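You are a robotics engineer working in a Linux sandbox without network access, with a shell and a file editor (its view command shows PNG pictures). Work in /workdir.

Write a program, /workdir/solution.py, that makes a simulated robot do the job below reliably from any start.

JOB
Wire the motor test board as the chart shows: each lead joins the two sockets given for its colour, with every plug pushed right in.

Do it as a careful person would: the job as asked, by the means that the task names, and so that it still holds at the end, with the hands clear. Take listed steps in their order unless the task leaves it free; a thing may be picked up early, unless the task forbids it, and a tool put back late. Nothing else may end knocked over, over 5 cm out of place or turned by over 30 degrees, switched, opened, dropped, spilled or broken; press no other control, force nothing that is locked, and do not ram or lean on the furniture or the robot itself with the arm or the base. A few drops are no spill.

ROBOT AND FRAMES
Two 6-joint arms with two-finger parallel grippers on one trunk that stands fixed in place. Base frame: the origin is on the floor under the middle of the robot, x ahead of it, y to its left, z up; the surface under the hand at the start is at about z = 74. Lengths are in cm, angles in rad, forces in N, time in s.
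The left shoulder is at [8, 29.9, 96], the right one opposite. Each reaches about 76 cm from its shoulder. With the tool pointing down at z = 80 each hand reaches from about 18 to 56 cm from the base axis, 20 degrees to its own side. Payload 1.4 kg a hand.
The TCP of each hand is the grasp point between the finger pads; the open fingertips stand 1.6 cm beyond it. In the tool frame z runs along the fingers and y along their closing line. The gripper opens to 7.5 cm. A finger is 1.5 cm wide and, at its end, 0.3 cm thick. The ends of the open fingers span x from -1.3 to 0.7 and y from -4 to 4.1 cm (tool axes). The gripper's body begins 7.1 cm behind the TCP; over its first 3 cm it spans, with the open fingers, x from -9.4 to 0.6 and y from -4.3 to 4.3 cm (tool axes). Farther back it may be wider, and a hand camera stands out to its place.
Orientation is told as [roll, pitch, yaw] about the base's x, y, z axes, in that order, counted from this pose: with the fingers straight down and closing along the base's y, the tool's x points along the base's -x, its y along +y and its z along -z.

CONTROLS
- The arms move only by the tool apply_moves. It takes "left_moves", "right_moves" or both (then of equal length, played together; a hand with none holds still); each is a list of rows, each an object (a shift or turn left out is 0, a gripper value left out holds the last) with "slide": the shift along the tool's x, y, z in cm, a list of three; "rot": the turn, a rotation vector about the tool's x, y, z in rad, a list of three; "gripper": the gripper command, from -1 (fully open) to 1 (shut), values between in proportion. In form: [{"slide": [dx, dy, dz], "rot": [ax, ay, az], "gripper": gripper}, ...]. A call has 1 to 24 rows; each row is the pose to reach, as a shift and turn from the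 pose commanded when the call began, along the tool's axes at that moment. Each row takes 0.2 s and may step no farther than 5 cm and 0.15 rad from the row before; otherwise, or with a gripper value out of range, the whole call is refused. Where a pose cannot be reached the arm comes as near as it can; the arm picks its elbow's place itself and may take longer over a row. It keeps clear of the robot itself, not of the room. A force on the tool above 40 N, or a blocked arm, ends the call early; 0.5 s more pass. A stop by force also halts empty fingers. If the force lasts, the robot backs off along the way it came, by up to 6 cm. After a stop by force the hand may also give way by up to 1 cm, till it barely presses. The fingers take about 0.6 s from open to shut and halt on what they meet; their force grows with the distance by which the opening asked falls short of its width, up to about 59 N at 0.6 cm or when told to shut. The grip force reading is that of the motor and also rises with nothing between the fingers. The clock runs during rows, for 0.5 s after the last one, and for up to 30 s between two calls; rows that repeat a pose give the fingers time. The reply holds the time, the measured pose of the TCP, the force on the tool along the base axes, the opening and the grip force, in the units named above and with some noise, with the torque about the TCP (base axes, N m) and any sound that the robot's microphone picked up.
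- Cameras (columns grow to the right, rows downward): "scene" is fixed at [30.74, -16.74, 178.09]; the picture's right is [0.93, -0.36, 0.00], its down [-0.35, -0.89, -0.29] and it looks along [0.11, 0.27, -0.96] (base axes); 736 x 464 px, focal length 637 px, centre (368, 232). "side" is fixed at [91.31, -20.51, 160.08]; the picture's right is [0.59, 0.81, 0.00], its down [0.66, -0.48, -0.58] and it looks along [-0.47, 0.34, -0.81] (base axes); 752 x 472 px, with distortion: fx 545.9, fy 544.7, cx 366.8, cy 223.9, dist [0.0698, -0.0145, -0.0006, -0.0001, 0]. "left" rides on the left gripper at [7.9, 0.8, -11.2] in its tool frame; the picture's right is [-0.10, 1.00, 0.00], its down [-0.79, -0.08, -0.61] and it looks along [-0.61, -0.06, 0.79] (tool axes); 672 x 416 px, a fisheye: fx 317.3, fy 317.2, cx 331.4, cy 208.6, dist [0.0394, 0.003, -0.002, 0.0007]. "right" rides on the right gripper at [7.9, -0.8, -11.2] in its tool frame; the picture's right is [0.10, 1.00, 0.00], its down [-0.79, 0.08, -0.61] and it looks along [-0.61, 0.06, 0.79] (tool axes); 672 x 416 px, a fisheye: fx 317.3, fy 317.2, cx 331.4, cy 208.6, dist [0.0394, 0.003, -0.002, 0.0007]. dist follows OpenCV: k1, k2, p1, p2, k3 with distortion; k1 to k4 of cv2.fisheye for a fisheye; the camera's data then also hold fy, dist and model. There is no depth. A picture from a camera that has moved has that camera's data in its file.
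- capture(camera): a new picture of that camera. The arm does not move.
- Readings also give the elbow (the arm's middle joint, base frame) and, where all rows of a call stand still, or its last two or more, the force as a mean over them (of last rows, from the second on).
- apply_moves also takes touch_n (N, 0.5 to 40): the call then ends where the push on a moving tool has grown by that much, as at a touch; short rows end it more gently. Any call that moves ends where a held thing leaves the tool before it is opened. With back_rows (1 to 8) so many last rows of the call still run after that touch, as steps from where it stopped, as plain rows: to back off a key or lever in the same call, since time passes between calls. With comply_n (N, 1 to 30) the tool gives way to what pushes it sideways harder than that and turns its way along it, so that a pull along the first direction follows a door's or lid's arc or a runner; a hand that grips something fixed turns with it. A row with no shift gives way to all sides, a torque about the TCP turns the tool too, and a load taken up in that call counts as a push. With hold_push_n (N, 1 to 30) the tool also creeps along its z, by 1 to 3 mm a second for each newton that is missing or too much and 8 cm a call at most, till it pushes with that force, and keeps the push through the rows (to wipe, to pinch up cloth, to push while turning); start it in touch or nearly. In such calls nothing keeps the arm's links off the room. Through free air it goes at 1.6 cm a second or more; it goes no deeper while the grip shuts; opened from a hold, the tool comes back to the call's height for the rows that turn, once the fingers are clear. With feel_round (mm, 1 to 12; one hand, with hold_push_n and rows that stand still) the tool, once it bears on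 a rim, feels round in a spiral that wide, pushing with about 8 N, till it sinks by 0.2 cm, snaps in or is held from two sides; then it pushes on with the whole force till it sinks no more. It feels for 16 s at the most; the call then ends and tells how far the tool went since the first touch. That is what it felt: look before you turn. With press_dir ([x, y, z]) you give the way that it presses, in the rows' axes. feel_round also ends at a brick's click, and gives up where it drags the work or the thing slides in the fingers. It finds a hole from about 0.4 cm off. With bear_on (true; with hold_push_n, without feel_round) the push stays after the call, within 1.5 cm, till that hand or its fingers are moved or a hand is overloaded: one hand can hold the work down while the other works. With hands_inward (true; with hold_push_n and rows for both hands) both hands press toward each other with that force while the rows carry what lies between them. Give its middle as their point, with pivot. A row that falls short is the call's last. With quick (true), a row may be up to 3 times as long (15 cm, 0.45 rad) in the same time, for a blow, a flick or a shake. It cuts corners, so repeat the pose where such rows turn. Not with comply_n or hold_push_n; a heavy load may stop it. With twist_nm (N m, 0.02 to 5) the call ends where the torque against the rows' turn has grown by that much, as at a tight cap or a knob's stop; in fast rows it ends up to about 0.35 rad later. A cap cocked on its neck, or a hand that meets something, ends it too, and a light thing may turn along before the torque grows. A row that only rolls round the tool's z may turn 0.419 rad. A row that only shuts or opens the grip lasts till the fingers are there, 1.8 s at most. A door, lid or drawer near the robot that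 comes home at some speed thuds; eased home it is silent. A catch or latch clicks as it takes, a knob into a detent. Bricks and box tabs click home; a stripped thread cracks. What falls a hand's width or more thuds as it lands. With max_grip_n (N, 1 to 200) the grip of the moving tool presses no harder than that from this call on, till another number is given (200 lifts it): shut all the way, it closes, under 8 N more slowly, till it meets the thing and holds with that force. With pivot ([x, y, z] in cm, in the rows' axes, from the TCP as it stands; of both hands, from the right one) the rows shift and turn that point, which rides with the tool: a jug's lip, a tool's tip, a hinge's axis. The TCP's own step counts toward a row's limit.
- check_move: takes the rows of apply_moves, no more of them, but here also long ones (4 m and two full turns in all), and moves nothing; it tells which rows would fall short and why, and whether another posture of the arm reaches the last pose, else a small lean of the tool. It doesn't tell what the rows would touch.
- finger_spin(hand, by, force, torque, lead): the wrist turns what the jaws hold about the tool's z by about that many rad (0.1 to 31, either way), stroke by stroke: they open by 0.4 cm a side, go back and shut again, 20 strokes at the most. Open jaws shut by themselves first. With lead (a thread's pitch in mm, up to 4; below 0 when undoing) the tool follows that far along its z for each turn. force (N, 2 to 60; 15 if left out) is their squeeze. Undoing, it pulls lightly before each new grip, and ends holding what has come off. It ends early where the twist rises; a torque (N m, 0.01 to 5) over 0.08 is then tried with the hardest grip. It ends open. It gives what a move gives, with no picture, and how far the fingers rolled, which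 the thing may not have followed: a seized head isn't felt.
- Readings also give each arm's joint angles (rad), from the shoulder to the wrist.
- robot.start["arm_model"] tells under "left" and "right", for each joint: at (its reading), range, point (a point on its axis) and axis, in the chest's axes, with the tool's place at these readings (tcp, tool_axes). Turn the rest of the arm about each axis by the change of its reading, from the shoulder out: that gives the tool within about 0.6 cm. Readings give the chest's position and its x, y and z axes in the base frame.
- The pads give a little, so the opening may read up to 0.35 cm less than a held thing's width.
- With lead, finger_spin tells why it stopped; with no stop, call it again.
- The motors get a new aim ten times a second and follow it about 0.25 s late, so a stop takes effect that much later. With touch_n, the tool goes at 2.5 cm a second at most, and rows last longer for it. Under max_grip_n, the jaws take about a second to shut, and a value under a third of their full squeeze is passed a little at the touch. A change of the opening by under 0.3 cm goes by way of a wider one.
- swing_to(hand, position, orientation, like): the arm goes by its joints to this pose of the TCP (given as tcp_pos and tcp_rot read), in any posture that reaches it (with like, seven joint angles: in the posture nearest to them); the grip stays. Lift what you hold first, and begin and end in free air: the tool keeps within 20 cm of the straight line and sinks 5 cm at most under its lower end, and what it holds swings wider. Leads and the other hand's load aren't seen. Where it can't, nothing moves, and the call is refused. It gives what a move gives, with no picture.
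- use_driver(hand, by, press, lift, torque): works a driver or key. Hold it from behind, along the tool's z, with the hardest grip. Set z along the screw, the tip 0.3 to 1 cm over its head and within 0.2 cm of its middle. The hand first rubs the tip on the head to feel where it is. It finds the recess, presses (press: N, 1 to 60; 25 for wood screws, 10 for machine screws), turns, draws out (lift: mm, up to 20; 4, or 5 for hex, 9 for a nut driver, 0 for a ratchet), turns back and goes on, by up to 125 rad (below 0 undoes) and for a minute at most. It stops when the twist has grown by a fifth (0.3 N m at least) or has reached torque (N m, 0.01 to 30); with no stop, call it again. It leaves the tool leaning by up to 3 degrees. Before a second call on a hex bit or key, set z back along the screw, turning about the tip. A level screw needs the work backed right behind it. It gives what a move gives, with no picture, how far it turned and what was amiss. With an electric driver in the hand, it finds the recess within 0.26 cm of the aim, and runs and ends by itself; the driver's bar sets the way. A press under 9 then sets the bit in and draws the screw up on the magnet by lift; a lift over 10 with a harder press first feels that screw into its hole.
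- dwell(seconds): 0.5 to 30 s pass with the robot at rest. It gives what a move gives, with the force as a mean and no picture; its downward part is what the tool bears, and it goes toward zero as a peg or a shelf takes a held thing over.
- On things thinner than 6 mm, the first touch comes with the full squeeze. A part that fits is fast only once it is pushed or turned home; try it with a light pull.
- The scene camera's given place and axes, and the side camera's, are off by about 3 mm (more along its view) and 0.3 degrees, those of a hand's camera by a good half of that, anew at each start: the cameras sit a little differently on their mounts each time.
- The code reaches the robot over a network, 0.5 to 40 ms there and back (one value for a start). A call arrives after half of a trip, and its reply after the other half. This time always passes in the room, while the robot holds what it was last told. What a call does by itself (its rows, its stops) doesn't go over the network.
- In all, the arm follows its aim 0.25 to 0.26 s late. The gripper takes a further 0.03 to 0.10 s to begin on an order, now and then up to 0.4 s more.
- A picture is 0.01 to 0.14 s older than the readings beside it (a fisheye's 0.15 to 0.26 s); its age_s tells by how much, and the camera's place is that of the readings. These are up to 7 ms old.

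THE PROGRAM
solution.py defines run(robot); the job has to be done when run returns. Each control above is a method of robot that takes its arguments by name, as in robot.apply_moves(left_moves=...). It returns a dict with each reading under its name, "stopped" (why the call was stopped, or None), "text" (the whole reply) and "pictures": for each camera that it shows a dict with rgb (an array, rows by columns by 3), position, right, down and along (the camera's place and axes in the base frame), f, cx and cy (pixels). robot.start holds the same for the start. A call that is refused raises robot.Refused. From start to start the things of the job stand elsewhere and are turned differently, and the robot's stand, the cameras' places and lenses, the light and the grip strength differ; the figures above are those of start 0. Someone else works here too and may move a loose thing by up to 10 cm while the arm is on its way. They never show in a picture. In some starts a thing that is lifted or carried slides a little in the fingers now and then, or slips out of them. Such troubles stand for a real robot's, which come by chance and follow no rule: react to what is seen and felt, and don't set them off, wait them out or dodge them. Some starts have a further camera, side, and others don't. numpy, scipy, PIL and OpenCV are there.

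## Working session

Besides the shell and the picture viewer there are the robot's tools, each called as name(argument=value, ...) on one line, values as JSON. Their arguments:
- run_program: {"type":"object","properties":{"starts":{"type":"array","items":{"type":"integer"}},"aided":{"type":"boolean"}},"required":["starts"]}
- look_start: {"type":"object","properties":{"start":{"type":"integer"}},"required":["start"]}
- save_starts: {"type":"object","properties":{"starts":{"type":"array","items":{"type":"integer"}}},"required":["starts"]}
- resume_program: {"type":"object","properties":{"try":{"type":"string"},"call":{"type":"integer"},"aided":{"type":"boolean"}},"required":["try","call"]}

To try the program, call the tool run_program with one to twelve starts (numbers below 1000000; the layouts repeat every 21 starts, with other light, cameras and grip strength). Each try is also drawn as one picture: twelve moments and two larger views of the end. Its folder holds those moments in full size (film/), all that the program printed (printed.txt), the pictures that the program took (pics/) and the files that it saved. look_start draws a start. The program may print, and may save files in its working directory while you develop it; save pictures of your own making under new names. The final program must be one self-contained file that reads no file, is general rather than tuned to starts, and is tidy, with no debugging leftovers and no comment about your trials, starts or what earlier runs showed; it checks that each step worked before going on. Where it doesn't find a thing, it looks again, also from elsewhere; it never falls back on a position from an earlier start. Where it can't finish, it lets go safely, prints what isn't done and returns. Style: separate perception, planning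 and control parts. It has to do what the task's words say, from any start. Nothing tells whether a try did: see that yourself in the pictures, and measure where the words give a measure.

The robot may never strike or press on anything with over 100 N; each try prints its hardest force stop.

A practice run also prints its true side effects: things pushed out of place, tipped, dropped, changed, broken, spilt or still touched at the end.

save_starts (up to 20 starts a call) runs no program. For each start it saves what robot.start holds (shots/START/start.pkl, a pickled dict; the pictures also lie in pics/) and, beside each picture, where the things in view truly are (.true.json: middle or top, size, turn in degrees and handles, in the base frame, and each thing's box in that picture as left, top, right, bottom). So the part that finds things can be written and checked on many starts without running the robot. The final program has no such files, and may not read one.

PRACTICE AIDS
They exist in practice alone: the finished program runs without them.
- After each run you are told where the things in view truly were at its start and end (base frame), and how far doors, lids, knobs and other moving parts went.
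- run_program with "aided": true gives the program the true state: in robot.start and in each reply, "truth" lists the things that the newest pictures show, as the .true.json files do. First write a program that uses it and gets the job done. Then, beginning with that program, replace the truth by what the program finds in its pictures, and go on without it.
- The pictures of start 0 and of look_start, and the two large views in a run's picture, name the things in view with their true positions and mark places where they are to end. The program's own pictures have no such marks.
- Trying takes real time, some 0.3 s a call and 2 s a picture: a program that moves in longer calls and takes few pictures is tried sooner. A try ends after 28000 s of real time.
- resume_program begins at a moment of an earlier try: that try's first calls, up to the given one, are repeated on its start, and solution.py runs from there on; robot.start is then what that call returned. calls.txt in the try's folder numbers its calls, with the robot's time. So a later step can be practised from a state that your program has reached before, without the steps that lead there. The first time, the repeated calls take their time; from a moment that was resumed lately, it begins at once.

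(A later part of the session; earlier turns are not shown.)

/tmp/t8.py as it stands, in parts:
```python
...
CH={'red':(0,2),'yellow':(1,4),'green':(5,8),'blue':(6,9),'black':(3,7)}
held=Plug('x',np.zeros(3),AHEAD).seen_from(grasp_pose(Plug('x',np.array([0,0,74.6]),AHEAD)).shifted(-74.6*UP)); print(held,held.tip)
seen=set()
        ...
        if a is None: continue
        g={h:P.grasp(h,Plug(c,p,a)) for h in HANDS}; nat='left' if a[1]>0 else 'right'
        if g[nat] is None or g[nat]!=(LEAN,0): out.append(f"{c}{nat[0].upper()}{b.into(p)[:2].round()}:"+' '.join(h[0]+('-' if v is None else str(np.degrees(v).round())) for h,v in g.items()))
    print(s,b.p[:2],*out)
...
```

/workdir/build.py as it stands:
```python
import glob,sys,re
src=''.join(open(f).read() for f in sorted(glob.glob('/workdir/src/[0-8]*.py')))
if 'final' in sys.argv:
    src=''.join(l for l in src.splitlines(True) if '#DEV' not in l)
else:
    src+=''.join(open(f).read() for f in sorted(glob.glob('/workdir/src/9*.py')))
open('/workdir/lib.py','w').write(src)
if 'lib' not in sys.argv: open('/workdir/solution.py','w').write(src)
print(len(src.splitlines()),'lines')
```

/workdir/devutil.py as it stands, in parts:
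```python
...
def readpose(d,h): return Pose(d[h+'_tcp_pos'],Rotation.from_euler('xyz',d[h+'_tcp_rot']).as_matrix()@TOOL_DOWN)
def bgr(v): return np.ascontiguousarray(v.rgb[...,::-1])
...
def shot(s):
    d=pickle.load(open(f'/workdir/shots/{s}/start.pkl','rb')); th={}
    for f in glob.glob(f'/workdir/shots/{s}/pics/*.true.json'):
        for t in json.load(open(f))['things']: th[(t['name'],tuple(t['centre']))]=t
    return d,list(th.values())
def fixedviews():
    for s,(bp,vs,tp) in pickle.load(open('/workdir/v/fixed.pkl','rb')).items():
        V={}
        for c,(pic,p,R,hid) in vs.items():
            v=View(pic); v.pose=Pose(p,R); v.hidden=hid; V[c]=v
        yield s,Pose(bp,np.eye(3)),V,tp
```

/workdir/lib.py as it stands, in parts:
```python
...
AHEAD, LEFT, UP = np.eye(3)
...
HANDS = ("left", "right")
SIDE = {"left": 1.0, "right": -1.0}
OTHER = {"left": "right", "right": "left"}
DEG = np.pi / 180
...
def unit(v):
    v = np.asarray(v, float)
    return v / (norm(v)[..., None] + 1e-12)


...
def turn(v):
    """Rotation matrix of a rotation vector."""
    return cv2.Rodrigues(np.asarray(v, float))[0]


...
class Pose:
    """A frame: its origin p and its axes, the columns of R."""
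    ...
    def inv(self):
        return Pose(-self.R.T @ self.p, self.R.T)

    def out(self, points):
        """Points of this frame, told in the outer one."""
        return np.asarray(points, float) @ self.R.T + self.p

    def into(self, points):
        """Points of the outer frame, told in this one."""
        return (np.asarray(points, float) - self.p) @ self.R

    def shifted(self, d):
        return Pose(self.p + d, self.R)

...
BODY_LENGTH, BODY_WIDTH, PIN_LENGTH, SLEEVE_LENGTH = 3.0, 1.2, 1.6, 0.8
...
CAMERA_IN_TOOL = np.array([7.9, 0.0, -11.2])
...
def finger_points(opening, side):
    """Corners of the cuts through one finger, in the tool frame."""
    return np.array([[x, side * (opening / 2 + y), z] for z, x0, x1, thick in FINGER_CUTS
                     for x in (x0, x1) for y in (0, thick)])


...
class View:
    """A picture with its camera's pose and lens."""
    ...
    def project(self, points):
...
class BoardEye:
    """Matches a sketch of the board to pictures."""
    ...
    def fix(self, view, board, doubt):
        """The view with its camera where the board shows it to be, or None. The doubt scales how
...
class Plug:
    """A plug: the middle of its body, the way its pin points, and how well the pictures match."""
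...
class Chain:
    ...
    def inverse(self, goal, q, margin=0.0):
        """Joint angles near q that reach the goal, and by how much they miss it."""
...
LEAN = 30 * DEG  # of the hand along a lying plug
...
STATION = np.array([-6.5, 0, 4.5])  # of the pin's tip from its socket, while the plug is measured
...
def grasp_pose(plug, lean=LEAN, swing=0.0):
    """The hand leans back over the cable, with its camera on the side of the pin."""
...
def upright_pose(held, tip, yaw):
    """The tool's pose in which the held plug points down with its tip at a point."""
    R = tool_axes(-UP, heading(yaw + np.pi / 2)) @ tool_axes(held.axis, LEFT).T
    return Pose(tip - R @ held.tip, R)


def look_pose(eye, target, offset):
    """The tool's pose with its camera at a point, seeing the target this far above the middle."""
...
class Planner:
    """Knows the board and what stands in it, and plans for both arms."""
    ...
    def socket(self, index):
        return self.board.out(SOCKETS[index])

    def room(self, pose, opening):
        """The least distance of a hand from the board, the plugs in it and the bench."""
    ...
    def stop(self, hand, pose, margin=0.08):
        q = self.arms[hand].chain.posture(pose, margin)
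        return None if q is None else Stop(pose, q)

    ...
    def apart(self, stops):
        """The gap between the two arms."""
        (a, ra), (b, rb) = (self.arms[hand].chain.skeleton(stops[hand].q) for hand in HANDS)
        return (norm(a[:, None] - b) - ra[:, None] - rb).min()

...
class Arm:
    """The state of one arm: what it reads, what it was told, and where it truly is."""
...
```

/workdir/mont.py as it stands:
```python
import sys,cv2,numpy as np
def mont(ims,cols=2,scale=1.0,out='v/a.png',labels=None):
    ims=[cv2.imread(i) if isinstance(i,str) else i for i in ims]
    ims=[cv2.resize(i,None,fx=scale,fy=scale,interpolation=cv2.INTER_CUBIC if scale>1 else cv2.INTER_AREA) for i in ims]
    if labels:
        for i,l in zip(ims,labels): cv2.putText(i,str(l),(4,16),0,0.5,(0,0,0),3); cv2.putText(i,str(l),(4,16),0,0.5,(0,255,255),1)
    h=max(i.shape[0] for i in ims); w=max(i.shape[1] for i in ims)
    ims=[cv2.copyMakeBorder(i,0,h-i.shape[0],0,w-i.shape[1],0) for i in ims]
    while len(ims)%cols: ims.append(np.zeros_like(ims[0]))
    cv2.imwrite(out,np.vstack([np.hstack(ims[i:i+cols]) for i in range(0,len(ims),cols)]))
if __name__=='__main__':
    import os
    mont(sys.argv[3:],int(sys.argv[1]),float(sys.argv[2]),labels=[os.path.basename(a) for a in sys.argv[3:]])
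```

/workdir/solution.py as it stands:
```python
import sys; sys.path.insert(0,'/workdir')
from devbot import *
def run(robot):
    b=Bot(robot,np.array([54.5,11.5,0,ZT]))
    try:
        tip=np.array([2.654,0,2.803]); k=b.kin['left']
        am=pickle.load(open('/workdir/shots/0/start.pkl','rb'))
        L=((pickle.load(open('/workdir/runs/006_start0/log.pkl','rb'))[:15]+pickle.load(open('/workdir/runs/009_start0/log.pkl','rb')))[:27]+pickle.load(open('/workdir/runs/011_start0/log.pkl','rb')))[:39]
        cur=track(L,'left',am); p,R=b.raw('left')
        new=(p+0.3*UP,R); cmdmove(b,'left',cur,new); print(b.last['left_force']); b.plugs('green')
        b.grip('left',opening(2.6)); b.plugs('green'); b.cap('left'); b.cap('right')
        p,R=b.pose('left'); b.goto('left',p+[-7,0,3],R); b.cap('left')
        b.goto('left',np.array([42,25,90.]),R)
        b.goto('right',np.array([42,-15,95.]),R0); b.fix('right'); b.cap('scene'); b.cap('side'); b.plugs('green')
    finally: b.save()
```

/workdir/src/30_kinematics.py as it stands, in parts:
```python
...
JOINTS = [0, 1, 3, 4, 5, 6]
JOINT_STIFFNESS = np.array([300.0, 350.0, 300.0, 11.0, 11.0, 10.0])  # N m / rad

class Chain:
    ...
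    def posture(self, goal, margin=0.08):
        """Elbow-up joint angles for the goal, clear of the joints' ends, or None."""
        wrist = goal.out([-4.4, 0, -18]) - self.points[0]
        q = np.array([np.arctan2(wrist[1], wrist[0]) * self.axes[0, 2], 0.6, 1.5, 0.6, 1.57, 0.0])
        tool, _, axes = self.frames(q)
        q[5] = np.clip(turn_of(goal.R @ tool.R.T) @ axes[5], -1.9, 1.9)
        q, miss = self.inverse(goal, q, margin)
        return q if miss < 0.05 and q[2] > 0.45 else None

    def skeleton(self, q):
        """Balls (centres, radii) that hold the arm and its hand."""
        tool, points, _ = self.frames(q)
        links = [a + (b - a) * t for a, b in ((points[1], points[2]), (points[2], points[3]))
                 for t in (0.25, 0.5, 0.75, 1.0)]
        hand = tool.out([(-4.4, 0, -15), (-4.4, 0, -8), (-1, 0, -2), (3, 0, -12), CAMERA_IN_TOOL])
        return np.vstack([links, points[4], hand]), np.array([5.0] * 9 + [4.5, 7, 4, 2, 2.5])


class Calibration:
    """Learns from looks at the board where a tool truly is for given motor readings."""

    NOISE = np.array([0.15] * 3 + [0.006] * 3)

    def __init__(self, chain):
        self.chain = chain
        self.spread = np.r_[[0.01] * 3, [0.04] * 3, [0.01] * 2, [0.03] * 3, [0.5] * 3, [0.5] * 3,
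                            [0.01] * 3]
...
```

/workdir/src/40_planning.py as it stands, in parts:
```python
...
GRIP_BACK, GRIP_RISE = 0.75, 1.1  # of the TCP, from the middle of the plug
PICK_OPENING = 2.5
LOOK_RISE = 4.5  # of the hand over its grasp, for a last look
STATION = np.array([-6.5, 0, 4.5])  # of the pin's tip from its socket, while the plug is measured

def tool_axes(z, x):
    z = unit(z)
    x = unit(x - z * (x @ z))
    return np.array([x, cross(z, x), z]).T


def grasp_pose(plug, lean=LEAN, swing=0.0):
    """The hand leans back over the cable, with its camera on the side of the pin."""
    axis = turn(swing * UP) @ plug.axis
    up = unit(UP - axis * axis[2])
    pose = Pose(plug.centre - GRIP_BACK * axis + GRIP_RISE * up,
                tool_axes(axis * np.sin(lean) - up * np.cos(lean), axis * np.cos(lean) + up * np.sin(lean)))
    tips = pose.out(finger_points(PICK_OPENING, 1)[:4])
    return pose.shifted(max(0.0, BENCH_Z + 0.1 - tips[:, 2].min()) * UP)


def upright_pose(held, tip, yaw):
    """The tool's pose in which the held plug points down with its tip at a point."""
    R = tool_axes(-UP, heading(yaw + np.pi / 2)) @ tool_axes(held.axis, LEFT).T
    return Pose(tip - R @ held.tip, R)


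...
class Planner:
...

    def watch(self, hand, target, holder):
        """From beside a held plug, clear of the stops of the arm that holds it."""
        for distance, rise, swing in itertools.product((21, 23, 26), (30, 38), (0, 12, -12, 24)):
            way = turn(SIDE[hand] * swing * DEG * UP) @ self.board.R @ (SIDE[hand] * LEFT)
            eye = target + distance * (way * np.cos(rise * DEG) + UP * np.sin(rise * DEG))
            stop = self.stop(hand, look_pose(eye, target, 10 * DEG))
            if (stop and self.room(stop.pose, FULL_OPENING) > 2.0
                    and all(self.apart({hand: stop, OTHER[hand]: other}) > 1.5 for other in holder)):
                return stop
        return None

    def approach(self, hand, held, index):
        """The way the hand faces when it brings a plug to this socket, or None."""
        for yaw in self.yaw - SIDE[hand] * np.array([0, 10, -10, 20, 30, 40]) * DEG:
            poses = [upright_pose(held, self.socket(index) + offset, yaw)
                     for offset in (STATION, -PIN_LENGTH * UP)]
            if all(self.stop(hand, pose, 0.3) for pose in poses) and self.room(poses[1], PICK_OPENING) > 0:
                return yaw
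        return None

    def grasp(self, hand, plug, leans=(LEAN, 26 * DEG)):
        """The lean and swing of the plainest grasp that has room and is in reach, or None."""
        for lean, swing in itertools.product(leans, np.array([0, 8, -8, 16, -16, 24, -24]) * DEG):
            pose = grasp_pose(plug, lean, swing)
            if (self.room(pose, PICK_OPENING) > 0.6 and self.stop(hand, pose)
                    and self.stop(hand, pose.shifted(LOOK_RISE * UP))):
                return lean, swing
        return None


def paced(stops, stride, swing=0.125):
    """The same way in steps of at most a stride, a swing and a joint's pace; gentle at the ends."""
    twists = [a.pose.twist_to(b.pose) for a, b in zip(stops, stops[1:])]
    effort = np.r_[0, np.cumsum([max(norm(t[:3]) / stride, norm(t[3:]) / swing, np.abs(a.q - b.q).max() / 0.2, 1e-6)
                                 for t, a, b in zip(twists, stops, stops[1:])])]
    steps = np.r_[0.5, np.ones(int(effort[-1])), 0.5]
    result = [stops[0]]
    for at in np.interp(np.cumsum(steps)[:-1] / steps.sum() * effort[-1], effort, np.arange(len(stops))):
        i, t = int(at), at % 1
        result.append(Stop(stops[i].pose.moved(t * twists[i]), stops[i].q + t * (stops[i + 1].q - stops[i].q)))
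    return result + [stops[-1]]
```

```bash
cd /workdir; cat > /tmp/t9.py <<'E'
import sys; sys.path.insert(0,'/workdir')
from devutil import *
held=Plug('x',np.array([0.1,0,1.328]),np.array([.866,0,.5]))
for s,b,V,tp in fixedviews():
    if s not in(0,3,4,10,11,15): continue
    d,_=shot(s); arms={h:Arm(h,d) for h in HANDS}; P=Planner(arms,b,{})
    if s==0:
        st=[P.stop('left',upright_pose(held,P.socket(5)+o,0)) for o in(STATION,0*UP)]; target=P.socket(5)+STATION
        for distance,rise,swing in itertools.product((21,24),(20,30),(0,-15)):
            way=turn(-swing*DEG*UP)@(-LEFT); eye=target+distance*(way*np.cos(rise*DEG)+UP*np.sin(rise*DEG)); pose=look_pose(eye,target,10*DEG); stop=P.stop('right',pose)
            print(distance,rise,swing,stop and (stop.q,round(P.room(pose,7.5),1),[round(P.apart({'right':stop,'left':o}),1) for o in st]))
    if s==11:
        for i in(0,2):
            for o in(STATION,-1.6*UP): print('ins',arms['left'].chain.inverse(upright_pose(held,P.socket(i)+o,0),np.array([0,.3,2.,-.5,1.57,0])))
    if s in(3,4,10,15):
        for c,p,a in tp:
            if c=='green' and s!=15 or (s==15 and c=='yellow') or (s==3 and c=='red'):
                h='left' if a[1]>0 else 'right'; print(s,c,h,b.into(p),a)
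                for sw in(0,8,16,24):
                    pose=grasp_pose(Plug(c,p,a),LEAN,-SIDE[h]*sw*DEG)
                    print('   ',sw,round(P.room(pose,2.5),2),*arms[h].chain.inverse(pose,np.array([SIDE[h]*.5,.9,1.,1.2,1.57,SIDE[h]*-1])),P.stop(h,pose) is not None)
E
python3 /tmp/t9.py
```

```text
21 20 0 (array([ 0.539,  0.813,  1.216,  0.676,  0.955, -0.891]), np.float64(6.5), [np.float64(-3.6), np.float64(-4.0)])
21 20 -15 (array([ 0.511,  1.104,  0.654,  1.163,  0.86 , -1.24 ]), np.float64(5.3), [np.float64(-2.4), np.float64(-4.1)])
21 30 0 (array([ 0.6  ,  0.931,  0.904,  0.964,  1.114, -0.891]), np.float64(7.0), [np.float64(-5.2), np.float64(-5.2)])
21 30 -15 None
24 20 0 (array([ 0.488,  0.751,  1.278,  0.709,  0.934, -0.948]), np.float64(7.0), [np.float64(-1.0), np.float64(-1.2)])
24 20 -15 (array([ 0.458,  1.083,  0.651,  1.232,  0.85 , -1.308]), np.float64(5.3), [np.float64(0.2), np.float64(-1.4)])
24 30 0 (array([ 0.556,  0.854,  0.983,  0.983,  1.1  , -0.937]), np.float64(7.8), [np.float64(-2.7), np.float64(-2.9)])
24 30 -15 None
3 red left [-9.484  6.3   -3.4  ] [-0.04   0.999  0.   ]
    0 0.84 [ 0.793  1.673  0.05   1.536  1.915 -0.677] 4.837153966533263 False
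    8 1.68 [ 0.816  1.629  0.151  1.536  1.959 -0.793] 3.6221365289795053 False
    16 1.68 [ 0.835  1.44   0.535  1.397  1.998 -0.913] 4.301933838022287 False
    24 1.68 [ 0.853  1.61   0.195  1.536  2.032 -1.04 ] 0.2177923186801894 False
3 red right [ -6.997 -30.712  -3.4  ] [ 0.243 -0.97   0.   ]
    0 1.46 [0.164 0.59  2.302 0.262 2.147 2.059] 53.05974007477035 True
    8 1.68 [0.137 0.572 2.384 0.067 2.095 2.059] 48.75598460348039 True
    16 1.68 [ 0.113  0.575  2.439 -0.092  2.052  2.059] 44.84604771749205 True
    24 1.68 [ 0.086  0.584  2.479 -0.226  2.004  2.059] 41.12629055129436 False
3 green left [-7.3 16.4 -3.4] [0. 1. 0.]
    0 -0.7 [ 0.629  1.492  0.446  1.531  1.987 -0.872] 0.0030399210693970264 False
    8 0.81 [ 0.649  1.307  0.821  1.288  2.023 -0.998] 0.00012394836161413588 True
    16 1.34 [ 0.665  1.192  1.055  1.109  2.053 -1.133] 0.0013413089137508407 True
    24 1.34 [ 0.677  1.097  1.248  0.943  2.075 -1.275] 0.0008129592051959285 True
3 green right [ -6.048 -20.803  -3.4  ] [ 0.119 -0.993  0.   ]
    0 -0.43 [ 0.424  1.058  1.33   0.925  2.068 -1.223] 0.003173556646184452 True
    8 0.09 [0.463 0.728 2.062 0.649 2.297 2.059] 60.857409555460144 True
    16 0.08 [0.41  0.635 2.203 0.389 2.184 2.059] 55.39874053481315 True
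    24 0.11 [0.379 0.599 2.298 0.185 2.121 2.059] 50.9066619095152 True
4 green left [-6.316 18.4   -3.4  ] [0.04  0.999 0.   ]
    0 -0.85 [ 0.456  0.942  1.577  0.852  2.046 -1.1  ] 4.6535308949449846e-05 True
    8 0.38 [ 0.471  0.878  1.706  0.721  2.07  -1.238] 6.90669489675853e-05 True
    16 0.35 [ 0.482  0.817  1.834  0.584  2.087 -1.384] 0.00010447893365513099 True
    24 0.36 [ 0.486  0.758  1.958  0.441  2.094 -1.54 ] 0.00017068653352594437 True
4 green right [ -6.784 -18.8    -3.4  ] [-0.04  -0.999  0.   ]
    0 -0.94 [ 0.687  1.272  0.902  1.335  1.953 -0.771] 7.505672120205633e-05 True
    8 0.05 [ 0.711  1.181  1.085  1.196  1.993 -0.89 ] 1.910014493829729e-05 True
    16 0.83 [ 0.731  1.099  1.25   1.058  2.027 -1.016] 0.00035521329874544803 True
    24 0.82 [ 0.748  1.022  1.406  0.919  2.056 -1.15 ] 0.0013238220927623329 True
10 green left [-7.1 18.1 -3.4] [0. 1. 0.]
    0 -0.85 [ 0.311  1.011  1.427  0.878  2.067 -1.216] 2.9059513638244883e-05 True
    8 0.73 [ 0.321  0.939  1.576  0.73   2.085 -1.362] 2.347889017835729e-05 True
    16 1.14 [ 0.326  0.871  1.717  0.58   2.094 -1.517] 5.0144274309852054e-05 True
    24 1.14 [ 0.325  0.809  1.85   0.428  2.092 -1.68 ] 0.00019750983870464792 True
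10 green right [ -6.4 -19.1  -3.4] [ 0. -1.  0.]
    0 -0.85 [ 0.697  1.438  0.535  1.366  1.965 -0.811] 5.046796429245719 False
    8 0.18 [ 0.717  1.625  0.164  1.536  2.004 -0.93 ] 2.2498368897535177 False
    16 0.44 [ 0.733  1.584  0.249  1.536  2.037 -1.059] 0.5363658039074282 False
    24 0.44 [ 0.747  1.313  0.802  1.211  2.064 -1.196] 0.00044319127074894763 True
ins (array([-0.149, -0.201,  2.906, -0.606,  1.442, -0.075]), np.float64(5.94356880350523e-05))
ins (array([-0.111,  0.394,  2.714, -1.011,  1.475, -0.056]), np.float64(0.0007705141198707294))
ins (array([ 0.349, -0.156,  2.866, -0.588,  1.871,  0.18 ]), np.float64(0.00046214506708074744))
ins (array([ 0.264,  0.403,  2.681, -0.974,  1.798,  0.134]), np.float64(0.0008421622145570093))
15 yellow left [-10.916  10.8    -3.4  ] [0.04  0.999 0.   ]
    0 1.68 [ 0.831  1.609  0.191  1.536  1.933 -0.721] 3.823924856764984 False
    8 1.68 [ 0.853  1.439  0.535  1.402  1.973 -0.834] 5.115700635483525 False
    16 1.68 [ 0.872  1.626  0.165  1.536  2.011 -0.955] 0.746194309199512 False
    24 1.68 [ 0.888  1.368  0.693  1.317  2.043 -1.085] 0.003433820813153077 True
15 yellow right [ -5.848 -25.803  -3.4  ] [ 0.119 -0.993  0.   ]
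    0 -0.63 [0.191 0.669 2.137 0.506 2.219 2.059] 57.38958985683431 True
    8 0.25 [0.154 0.61  2.259 0.264 2.139 2.059] 52.421312332657294 True
    16 0.3 [0.128 0.594 2.339 0.076 2.089 2.059] 48.209947483132105 True
    24 0.44 [ 0.105  0.596  2.393 -0.079  2.046  2.059] 44.351533033465586 True
```

```bash
cd /workdir; python3 - <<'E'
p='/workdir/src/30_kinematics.py'; s=open(p).read()
a=s.index('        hand = tool.out([(-4.4, 0, -15)'); b=s.index('class Calibration')
s=s[:a]+'''        return (np.vstack([links, points[4], tool.out(HAND_BALLS[:, :3])]),
                np.r_[[4.5] * 9, HAND_BALLS[:, 3]])


'''+s[b:]
s=s.replace('''JOINT_STIFFNESS =''','''HAND_BALLS = np.array([(-0.3, 0, 0.3, 2), (-1.5, 0, -2.8, 3), (-1.8, 2, -7.5, 3.4), (-1.8, -2, -7.5, 3.4),
                       (-6.8, 2, -7.5, 3.4), (-6.8, -2, -7.5, 3.4), (-4.4, 0, -13, 4), (3, 0, -12, 2),
                       (*CAMERA_IN_TOOL, 2.5)])
JOINT_STIFFNESS =''')
s=s.replace("return q if miss < 0.05 and q[2] > 0.45 else None","return q if miss < 0.05 and q[2] > 0.35 else None")
open(p,'w').write(s)
p='/workdir/src/40_planning.py'; s=open(p).read()
a=s.index('def grasp_pose'); b=s.index('def upright_pose')
s=s[:a]+'''@dataclass(frozen=True)
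class Grasp:
    """The hand leans back over the cable, with its camera on the side of the pin. It may be swung
    off the plug's line and heeled over to one side."""
    lean: float = LEAN
    swing: float = 0.0
    heel: float = 0.0

    @property
    def opening(self):
        return OPENING + 0.7 * abs(self.swing)

    @property
    def awkwardness(self):
        return (self.swing / 0.4) ** 2 + (self.heel / 0.25) ** 2 + abs(self.lean - LEAN) / 0.15

    def pose(self, plug):
        axis = turn(self.swing * UP) @ plug.axis
        up = turn(self.heel * axis) @ unit(UP - axis * axis[2])
        R = tool_axes(axis * np.sin(self.lean) - up * np.cos(self.lean), axis)
        pose = Pose(plug.centre - GRIP_BACK * plug.axis + GRIP_RISE * up, R)
        tips = pose.out([finger_points(self.opening, side)[:4] for side in (1, -1)])
        return pose.shifted(max(0.0, plug.centre[2] - BODY_WIDTH / 2 + 0.1 - tips[..., 2].min()) * UP)


GRASPS = sorted((Grasp(*np.array(angles) * DEG) for angles in itertools.product(
    (30, 26), (0, 10, -10, 20, -20, 30, -30), (0, 8, -8, 16, -16))), key=lambda grasp: grasp.awkwardness)


'''+s[b:]
s=s.replace('PICK_OPENING','OPENING').replace("STATION = np.array([-6.5, 0, 4.5])","STATION = np.array([-7.0, 0, 4.0])")
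a=s.index('    def watch('); b=s.index('def paced')
s=s[:a]+'''    def watch(self, hand, target, holder):
        """From beside a held plug, clear of the stops of the arm that holds it."""
        for distance, rise, swing in itertools.product((25, 28, 32), (28, 36), (6, 18, -6)):
            way = turn(SIDE[hand] * swing * DEG * UP) @ self.board.R @ (SIDE[hand] * LEFT)
            eye = target + distance * (way * np.cos(rise * DEG) + UP * np.sin(rise * DEG))
            stop = self.stop(hand, look_pose(eye, target, 17 * DEG))
            if (stop and self.room(stop.pose, OPENING) > 2.0
                    and all(self.apart({hand: stop, OTHER[hand]: other}) > 1.5 for other in holder)):
                return stop
        return None

    def approach(self, hand, held, index):
        """The way the hand faces when it brings a plug to this socket, or None."""
        for yaw in self.yaw - SIDE[hand] * np.array([0, 10, -10, 20, 30, 40]) * DEG:
            before, home = (upright_pose(held, self.socket(index) + offset, yaw)
                            for offset in (STATION, -PIN_LENGTH * UP))
            if self.stop(hand, before) and self.stop(hand, home, 0.25) and self.room(home, OPENING) > 0:
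                return yaw
        return None

    def grasp(self, hand, plug, grasps=GRASPS):
        """The plainest grasp that has room and is in reach, or None."""
        for grasp in grasps:
            pose = grasp.pose(plug)
            if (self.room(pose, grasp.opening) > 0.6 and self.stop(hand, pose)
                    and self.stop(hand, pose.shifted(LOOK_RISE * UP))):
                return grasp
        return None


'''+s[b:]
open(p,'w').write(s)
p='/tmp/t8.py'; s=open(p).read()
s=s.replace("grasp_pose(Plug('x',np.array([0,0,74.6]),AHEAD))","Grasp().pose(Plug('x',np.array([0,0,74.6]),AHEAD))")
s=s.replace("g={h:P.grasp(h,Plug(c,p,a)) for h in HANDS}; nat='left' if a[1]>0 else 'right'","nat='left' if a[1]>0 else 'right'; g={h:P.grasp(h,Plug(c,p,a)) for h in [nat]}").replace("g[nat]!=(LEAN,0)","g[nat].awkwardness>.5").replace("np.degrees(v)","np.degrees([v.lean,v.swing,v.heel])")
open(p,'w').write(s)
E
python3 build.py lib; time python3 /tmp/t8.py
```

```text
992 lines
Plug(colour='x', centre=array([0.1  , 0.   , 1.328]), axis=array([0.866, 0.   , 0.5  ]), score=0.0) [2.784 0.    2.878]
0 [54.5 11.5] blackR[-16. -13.]:r[30. 10.  8.]
       left 0(32) 0(28) 0(28) 0(28) 0(28) 0(28) 0(28) 0(28) 0(28) 0(28) survey [-29.  15.  33.]
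       right -- -- 30(25) 10(25) 0(28) 0(28) 0(28) 0(28) 0(28) 0(28) survey [-29. -15.  30.]
1 [49.5  1.5]
       left 0(28) 0(28) 0(28) 0(28) 0(28) 0(28) 0(28) 0(28) 0(28) 0(28) survey [-29.  15.  33.]
       right 10(28) 0(28) 0(28) 0(28) 0(28) 0(28) 0(28) 0(28) 0(28) 0(28) survey [-29. -15.  33.]
2 [54.5  1.5]
       left 0(28) 0(28) 0(28) 0(28) 0(28) 0(28) 0(28) 0(28) 0(28) -10(25) survey [-29.  15.  33.]
       right 30(25) 10(25) 0(28) 0(28) 0(28) 0(28) 0(28) 0(28) 0(28) 0(28) survey [-29. -15.  33.]
3 [54.5 -3.5] greenR[ -6. -21.]:r- redL[-9.  6.]:l[ 30. -20.  -8.]
       left 0(28) 0(28) 0(28) 0(28) 0(28) 0(28) 0(28) 0(28) -20(25) -- survey [-29.  15.  33.]
       right 10(25) 0(28) 0(28) 0(28) 0(28) 0(28) 0(28) 0(28) 0(28) 0(28) survey [-29. -15.  33.]
4 [49.5  6.5] greenL[-6. 18.]:l- greenR[ -7. -19.]:r[30. 10.  8.]
       left 0(28) 0(28) 0(28) 0(28) 0(28) 0(28) 0(28) 0(28) 0(28) 0(28) survey [-29.  15.  33.]
       right 40(25) 20(25) 0(28) 0(28) 0(28) 0(28) 0(28) 0(28) 0(28) 0(28) survey [-29. -15.  33.]
5 [54.5  1.5]
6 [49.5 -3.5]
       left 0(28) 0(28) 0(28) 0(28) 0(28) 0(28) 0(28) 0(28) -10(25) -20(25) survey [-29.  15.  33.]
       right 0(28) 0(28) 0(28) 0(28) 0(28) 0(28) 0(28) 0(28) 0(28) 0(28) survey [-29. -15.  33.]
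7 [49.5  6.5]
8 [44.5  6.5]
       left 0(28) 0(28) 0(28) 0(28) 0(28) 0(28) 0(28) 0(28) 0(28) 0(28) survey [-29.  15.  33.]Traceback (most recent call last):
  File "/tmp/t8.py", line 22, in <module>
    w=P.watch(OTHER[h],P.socket(i)+STATION,st)
  File "/workdir/lib.py", line 844, in watch
    and all(self.apart({hand: stop, OTHER[hand]: other}) > 1.5 for other in holder)):
        ~~~^^^^^^^^^^^^^^^^^^^^^^^^^^^^^^^^^^^^^^^^^^^^^^^^^^^^^^^^^^^^^^^^^^^^^^^^
  File "/workdir/lib.py", line 844, in <genexpr>
    and all(self.apart({hand: stop, OTHER[hand]: other}) > 1.5 for other in holder)):
            ~~~~~~~~~~^^^^^^^^^^^^^^^^^^^^^^^^^^^^^^^^^^
  File "/workdir/lib.py", line 786, in apart
    (a, ra), (b, rb) = (self.arms[hand].chain.skeleton(stops[hand].q) for hand in HANDS)
    ^^^^^^^^^^^^^^^^
  File "/workdir/lib.py", line 786, in <genexpr>
    (a, ra), (b, rb) = (self.arms[hand].chain.skeleton(stops[hand].q) for hand in HANDS)
                                                       ^^^^^^^^^^^^^
AttributeError: 'NoneType' object has no attribute 'q'

real	0m5.717s
user	0m5.626s
sys	0m0.268s
```

```bash
cd /workdir; cat > /tmp/t10.py <<'E'
import sys; sys.path.insert(0,'/workdir')
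from devutil import *
eye=BoardEye(); b=Pose([54.5,11.5,78],np.eye(3)); ims=[]
def get(run,i):
    L=pickle.load(open(glob.glob(f'/workdir/runs/{run}*/log.pkl')[0],'rb')); last=[r for n,k,r in L[:i] if 'left_tcp_pos' in r][-1]
    h=list(L[i][2]['pictures'])[0]; v=View(L[i][2]['pictures'][h]); t=readpose(last,h); f=eye.fix(v,b,3) or v
    return f,f.pose*(v.pose.inv()*t),last[h+'_opening']
def draw(v,tool,op,box,k):
    im=(255*(bgr(v)/255.)**.5).astype(np.uint8)[box[1]:box[3],box[0]:box[2]]; im=cv2.resize(im,None,fx=k,fy=k,interpolation=cv2.INTER_CUBIC)
    for s in(1,-1):
        U=(v.project(tool.out(finger_points(op,s)))-box[:2]+.5)*k
        for j in range(4): cv2.polylines(im,[U[j::4].astype(np.int32)],False,[(0,0,255),(0,255,255),(255,0,0),(0,255,0)][j],1)
    return im
v,t,op=get('006',13); ims.append(draw(v,t,op,(180,120,480,380),3))
v0,t0,op=get('007',4); v,_,_=get('007',2); 
L=pickle.load(open(glob.glob(f'/workdir/runs/007*/log.pkl')[0],'rb'))
v0,t0,op=get('007',6); v,_,_=get('007',7); ims.append(draw(v,t0,op,(280,120,480,293),4.5))
mont(ims,2,1,out='/workdir/v/a.png')
E
python3 /tmp/t10.py
```

```text
(no output)
```

View /workdir/v/a.png

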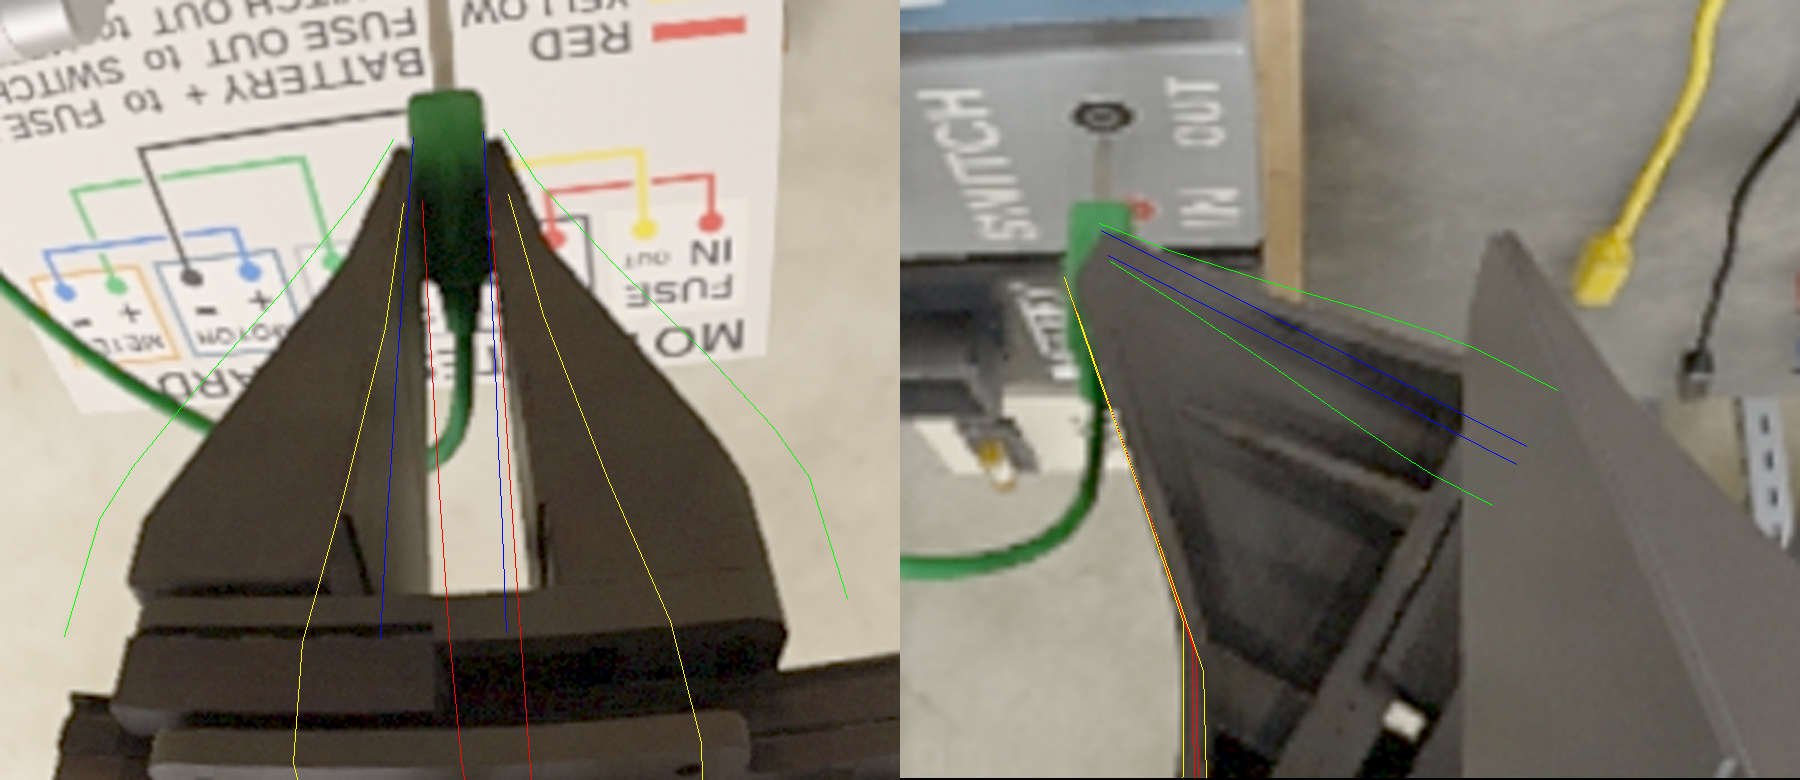

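```bash
cd /workdir; ls; wc -l src/*; cat build.py; cat src/0*.py src/10_geometry.py src/20_view.py
```

```text
__pycache__
build.py
dev.py
devbot.py
devutil.py
lastpics.py
lib.py
mont.py
old
parts
pics
runs
shots
solution.py
src
start0
tab.py
tmpl.png
v
  145 src/10_geometry.py
   80 src/20_view.py
  147 src/21_board.py
  193 src/22_plugs.py
  114 src/30_kinematics.py
  198 src/40_planning.py
  115 src/50_control.py
  992 total
import glob,sys,re
src=''.join(open(f).read() for f in sorted(glob.glob('/workdir/src/[0-8]*.py')))
if 'final' in sys.argv:
    src=''.join(l for l in src.splitlines(True) if '#DEV' not in l)
else:
    src+=''.join(open(f).read() for f in sorted(glob.glob('/workdir/src/9*.py')))
open('/workdir/lib.py','w').write(src)
if 'lib' not in sys.argv: open('/workdir/solution.py','w').write(src)
print(len(src.splitlines()),'lines')
"""Wire the motor test board as its chart shows.

Each plug is taken from the bench with the hand leaning along it, stood upright, measured in the
fingers by both hand cameras, set over its socket by eye and pushed home under force control.
Lengths are in cm, angles in rad, forces in N.
"""
import copy
import itertools
from dataclasses import dataclass

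import cv2
import numpy as np
from scipy.optimize import least_squares
from scipy.spatial.transform import Rotation

# ----------------------------------------------------------------------------------------------
# Geometry
# ----------------------------------------------------------------------------------------------

AHEAD, LEFT, UP = np.eye(3)
TOOL_DOWN = np.diag([-1.0, 1.0, -1.0])
HANDS = ("left", "right")
SIDE = {"left": 1.0, "right": -1.0}
OTHER = {"left": "right", "right": "left"}
DEG = np.pi / 180


def norm(v):
    return np.linalg.norm(v, axis=-1)


def unit(v):
    v = np.asarray(v, float)
    return v / (norm(v)[..., None] + 1e-12)


def cross(a, b):
    a, b = np.asarray(a), np.asarray(b)
    return a[..., [1, 2, 0]] * b[..., [2, 0, 1]] - a[..., [2, 0, 1]] * b[..., [1, 2, 0]]


def turn(v):
    """Rotation matrix of a rotation vector."""
    return cv2.Rodrigues(np.asarray(v, float))[0]


def turn_of(R):
    """Rotation vector of a rotation matrix."""
    return Rotation.from_matrix(R).as_rotvec()


def heading(angle):
    return np.array([np.cos(angle), np.sin(angle), 0.0])


def orthonormal(M):
    u, _, vt = np.linalg.svd(np.asarray(M, float))
    return u @ vt


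class Pose:
    """A frame: its origin p and its axes, the columns of R."""

    def __init__(self, p, R):
        self.p, self.R = np.asarray(p, float), np.asarray(R, float)

    def __mul__(self, other):
        return Pose(self.p + self.R @ other.p, self.R @ other.R)

    def inv(self):
        return Pose(-self.R.T @ self.p, self.R.T)

    def out(self, points):
        """Points of this frame, told in the outer one."""
        return np.asarray(points, float) @ self.R.T + self.p

    def into(self, points):
        """Points of the outer frame, told in this one."""
        return (np.asarray(points, float) - self.p) @ self.R

    def shifted(self, d):
        return Pose(self.p + d, self.R)

    def moved(self, twist):
        """Shifted by twist[:3] and turned about its own origin by twist[3:] (outer axes)."""
        return Pose(self.p + twist[:3], turn(twist[3:]) @ self.R)

    def twist_to(self, other):
        return np.r_[other.p - self.p, turn_of(other.R @ self.R.T)]


def box_distance(points, low, high):
    """Signed distance of points from a box."""
    d = np.maximum(np.asarray(low) - points, points - np.asarray(high))
    return norm(np.maximum(d, 0)) + np.minimum(d.max(axis=-1), 0)


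# ----------------------------------------------------------------------------------------------
# The shapes of the things
# ----------------------------------------------------------------------------------------------

# Board frame: origin in the middle of the row of sockets, x to the back, y to the left, z up.
MODULES = ("FUSE", "BATTERY", "SWITCH", "MOTOR", "METER")
TERMINALS = (("IN", "OUT"), ("+", "-"), ("IN", "OUT"), ("+", "-"), ("+", "-"))
MODULE_PITCH, SOCKET_GAP, PANEL_HEIGHT = 9.6, 4.2, 4.0
BENCH_Z = 74.0
SOCKET_NAMES = [f"{m} {t}" for m, pair in zip(MODULES, TERMINALS) for t in pair]
SOCKETS = np.array([[0, (2 - k) * MODULE_PITCH + s * SOCKET_GAP / 2, 0]
                    for k in range(5) for s in (1, -1)])
BOARD_SOLIDS = (
    ((-4.3, -24.7, -9), (10.3, 24.7, -2.8)),  # base plate
    ((-3.0, -23.5, -9), (9.0, 23.5, 0.0)),  # modules
    ((3.5, -23.0, -9), (9.0, 23.0, 2.5)),  # fuse, battery holder, lever, dial
    ((3.5, -13.5, -9), (9.0, -6.0, 4.5)),  # motor
    ((17.0, -40.0, -9), (50.0, 40.0, 40.0)),  # chart
)

BODY_LENGTH, BODY_WIDTH, PIN_LENGTH, SLEEVE_LENGTH = 3.0, 1.2, 1.6, 0.8
PIN_TIP = BODY_LENGTH / 2 + PIN_LENGTH  # from the middle of a plug's body
LYING_Z = BENCH_Z + BODY_WIDTH / 2
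CABLE_LENGTH = 33.0

FULL_OPENING = 7.5
CAMERA_IN_TOOL = np.array([7.9, 0.0, -11.2])
CAMERA_DIP = 52.3 * DEG  # of its view, under the level, with the tool straight down
# Cuts through a finger: tool z, least x, greatest x, thickness.
FINGER_CUTS = np.array([[1.5, -0.5, 0.7, 0.3], [0.0, -1.8, 0.7, 0.7], [-2.0, -3.5, 0.7, 1.5],
                        [-3.7, -5.0, 0.7, 2.3], [-4.9, -7.0, 0.7, 2.8], [-5.6, -9.3, 0.7, 3.0],
                        [-7.0, -9.4, 0.7, 3.0]])


def finger_points(opening, side):
    """Corners of the cuts through one finger, in the tool frame."""
    return np.array([[x, side * (opening / 2 + y), z] for z, x0, x1, thick in FINGER_CUTS
                     for x in (x0, x1) for y in (0, thick)])


def hand_points(opening):
    """Points on the outside of the fingers, the gripper's body and the camera (tool frame)."""
    body = itertools.product((-9.4, -4.4, 0.7), (-5.0, 0, 5.0), (-7.1, -10.0))
    motor = [(-4.4 + 3.3 * np.cos(a), 3.3 * np.sin(a), z)
             for a in np.arange(6) * np.pi / 3 for z in (-13, -17)]
    camera = CAMERA_IN_TOOL + 2.0 * np.vstack([np.eye(3), -np.eye(3)])
    return np.vstack([finger_points(opening, 1), finger_points(opening, -1), list(body), motor,
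                      camera, [(3.0, 0, -12.0)]])


# ----------------------------------------------------------------------------------------------
# Perception: cameras
# ----------------------------------------------------------------------------------------------

class View:
    """A picture with its camera's pose and lens."""

    _ray_tables = {}

    def __init__(self, picture):
        axes = np.array([picture["right"], picture["down"], picture["along"]]).T
        self.pose = Pose(picture["position"], orthonormal(axes))
        self.focal = np.array([picture["f"], picture.get("fy", picture["f"])])
        self.centre = np.array([picture["cx"], picture["cy"]])
        self.fisheye = picture.get("model") == "fisheye"
        self.dist = np.array(picture.get("dist", np.zeros(5)), float)
        self.rgb = np.ascontiguousarray(picture["rgb"])
        self.hidden = np.zeros(self.rgb.shape[:2], bool)  # where the robot is in the way

    def at(self, pose):
        view = copy.copy(self)
        view.pose = pose
        return view

    def project(self, points):
        x, y, z = np.moveaxis(self.pose.into(points), -1, 0)
        k = self.dist
        if self.fisheye:
            r = np.hypot(x, y) + 1e-9
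            t = np.minimum(np.arctan2(r, z), 1.7)
            s = t * t
            gain = t * (1 + s * (k[0] + s * (k[1] + s * (k[2] + s * k[3])))) / r
            return np.stack([x * gain, y * gain], -1) * self.focal + self.centre
        z = np.maximum(z, 1e-3)
        x, y = x / z, y / z
        s = np.minimum(x * x + y * y, 1.5)
        gain = 1 + s * (k[0] + s * (k[1] + s * k[4]))
        return np.stack([x * gain + 2 * k[2] * x * y + k[3] * (s + 2 * x * x),
                         y * gain + 2 * k[3] * x * y + k[2] * (s + 2 * y * y)],
                        -1) * self.focal + self.centre

    def rays(self, pixels):
        m = np.asarray(pixels, float).reshape(-1, 1, 2)
        K = np.array([[self.focal[0], 0, self.centre[0]], [0, self.focal[1], self.centre[1]],
                      [0, 0, 1]])
        flat = (cv2.fisheye.undistortPoints if self.fisheye else cv2.undistortPoints)(m, K, self.dist)
        return unit(np.c_[flat[:, 0], np.ones(len(m))]) @ self.pose.R.T

    def fine_rays(self):
        """The rays through a grid twice as fine as the pixels, in the camera's axes."""
        key = (*self.focal, *self.centre)
        if key not in self._ray_tables:
            height, width = self.rgb.shape[:2]
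            grid = np.dstack(np.meshgrid(np.arange(2 * width), np.arange(2 * height))) / 2 - 0.25
            rays = self.rays(grid) @ self.pose.R
            self._ray_tables[key] = rays.reshape(2 * height, 2 * width, 3).astype(np.float32)
        return self._ray_tables[key]

    def hide(self, corners, margin=3):
        """Mark the convex body with these corners as being in the way."""
        corners = np.asarray(corners)
        pairs = corners[:, None] + (corners - corners[:, None]) * np.array([0, 0.25, 0.5])[:, None, None, None]
        ahead = pairs.reshape(-1, 3)[self.pose.into(pairs.reshape(-1, 3))[:, 2] > 0.3]
        if len(ahead):
            hull = cv2.convexHull(np.clip(self.project(ahead), -3000, 3000).astype(np.int32))
            cover = self.hidden.astype(np.uint8)
            cv2.fillConvexPoly(cover, hull, 1)
            cv2.polylines(cover, [hull], True, 1, 2 * margin)
            self.hidden = cover > 0

    def on_level(self, pixels, z):
        rays = self.rays(pixels)
        return self.pose.p + rays * ((z - self.pose.p[2]) / rays[:, 2:])

    def sample(self, points, image=None):
        """The picture (or an image of its size) at a two-dimensional array of points."""
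        uv = self.project(points).astype(np.float32)
        return cv2.remap(self.rgb if image is None else image, uv, None, cv2.INTER_LINEAR)cat: 'src/0*.py': No such file or directory
```

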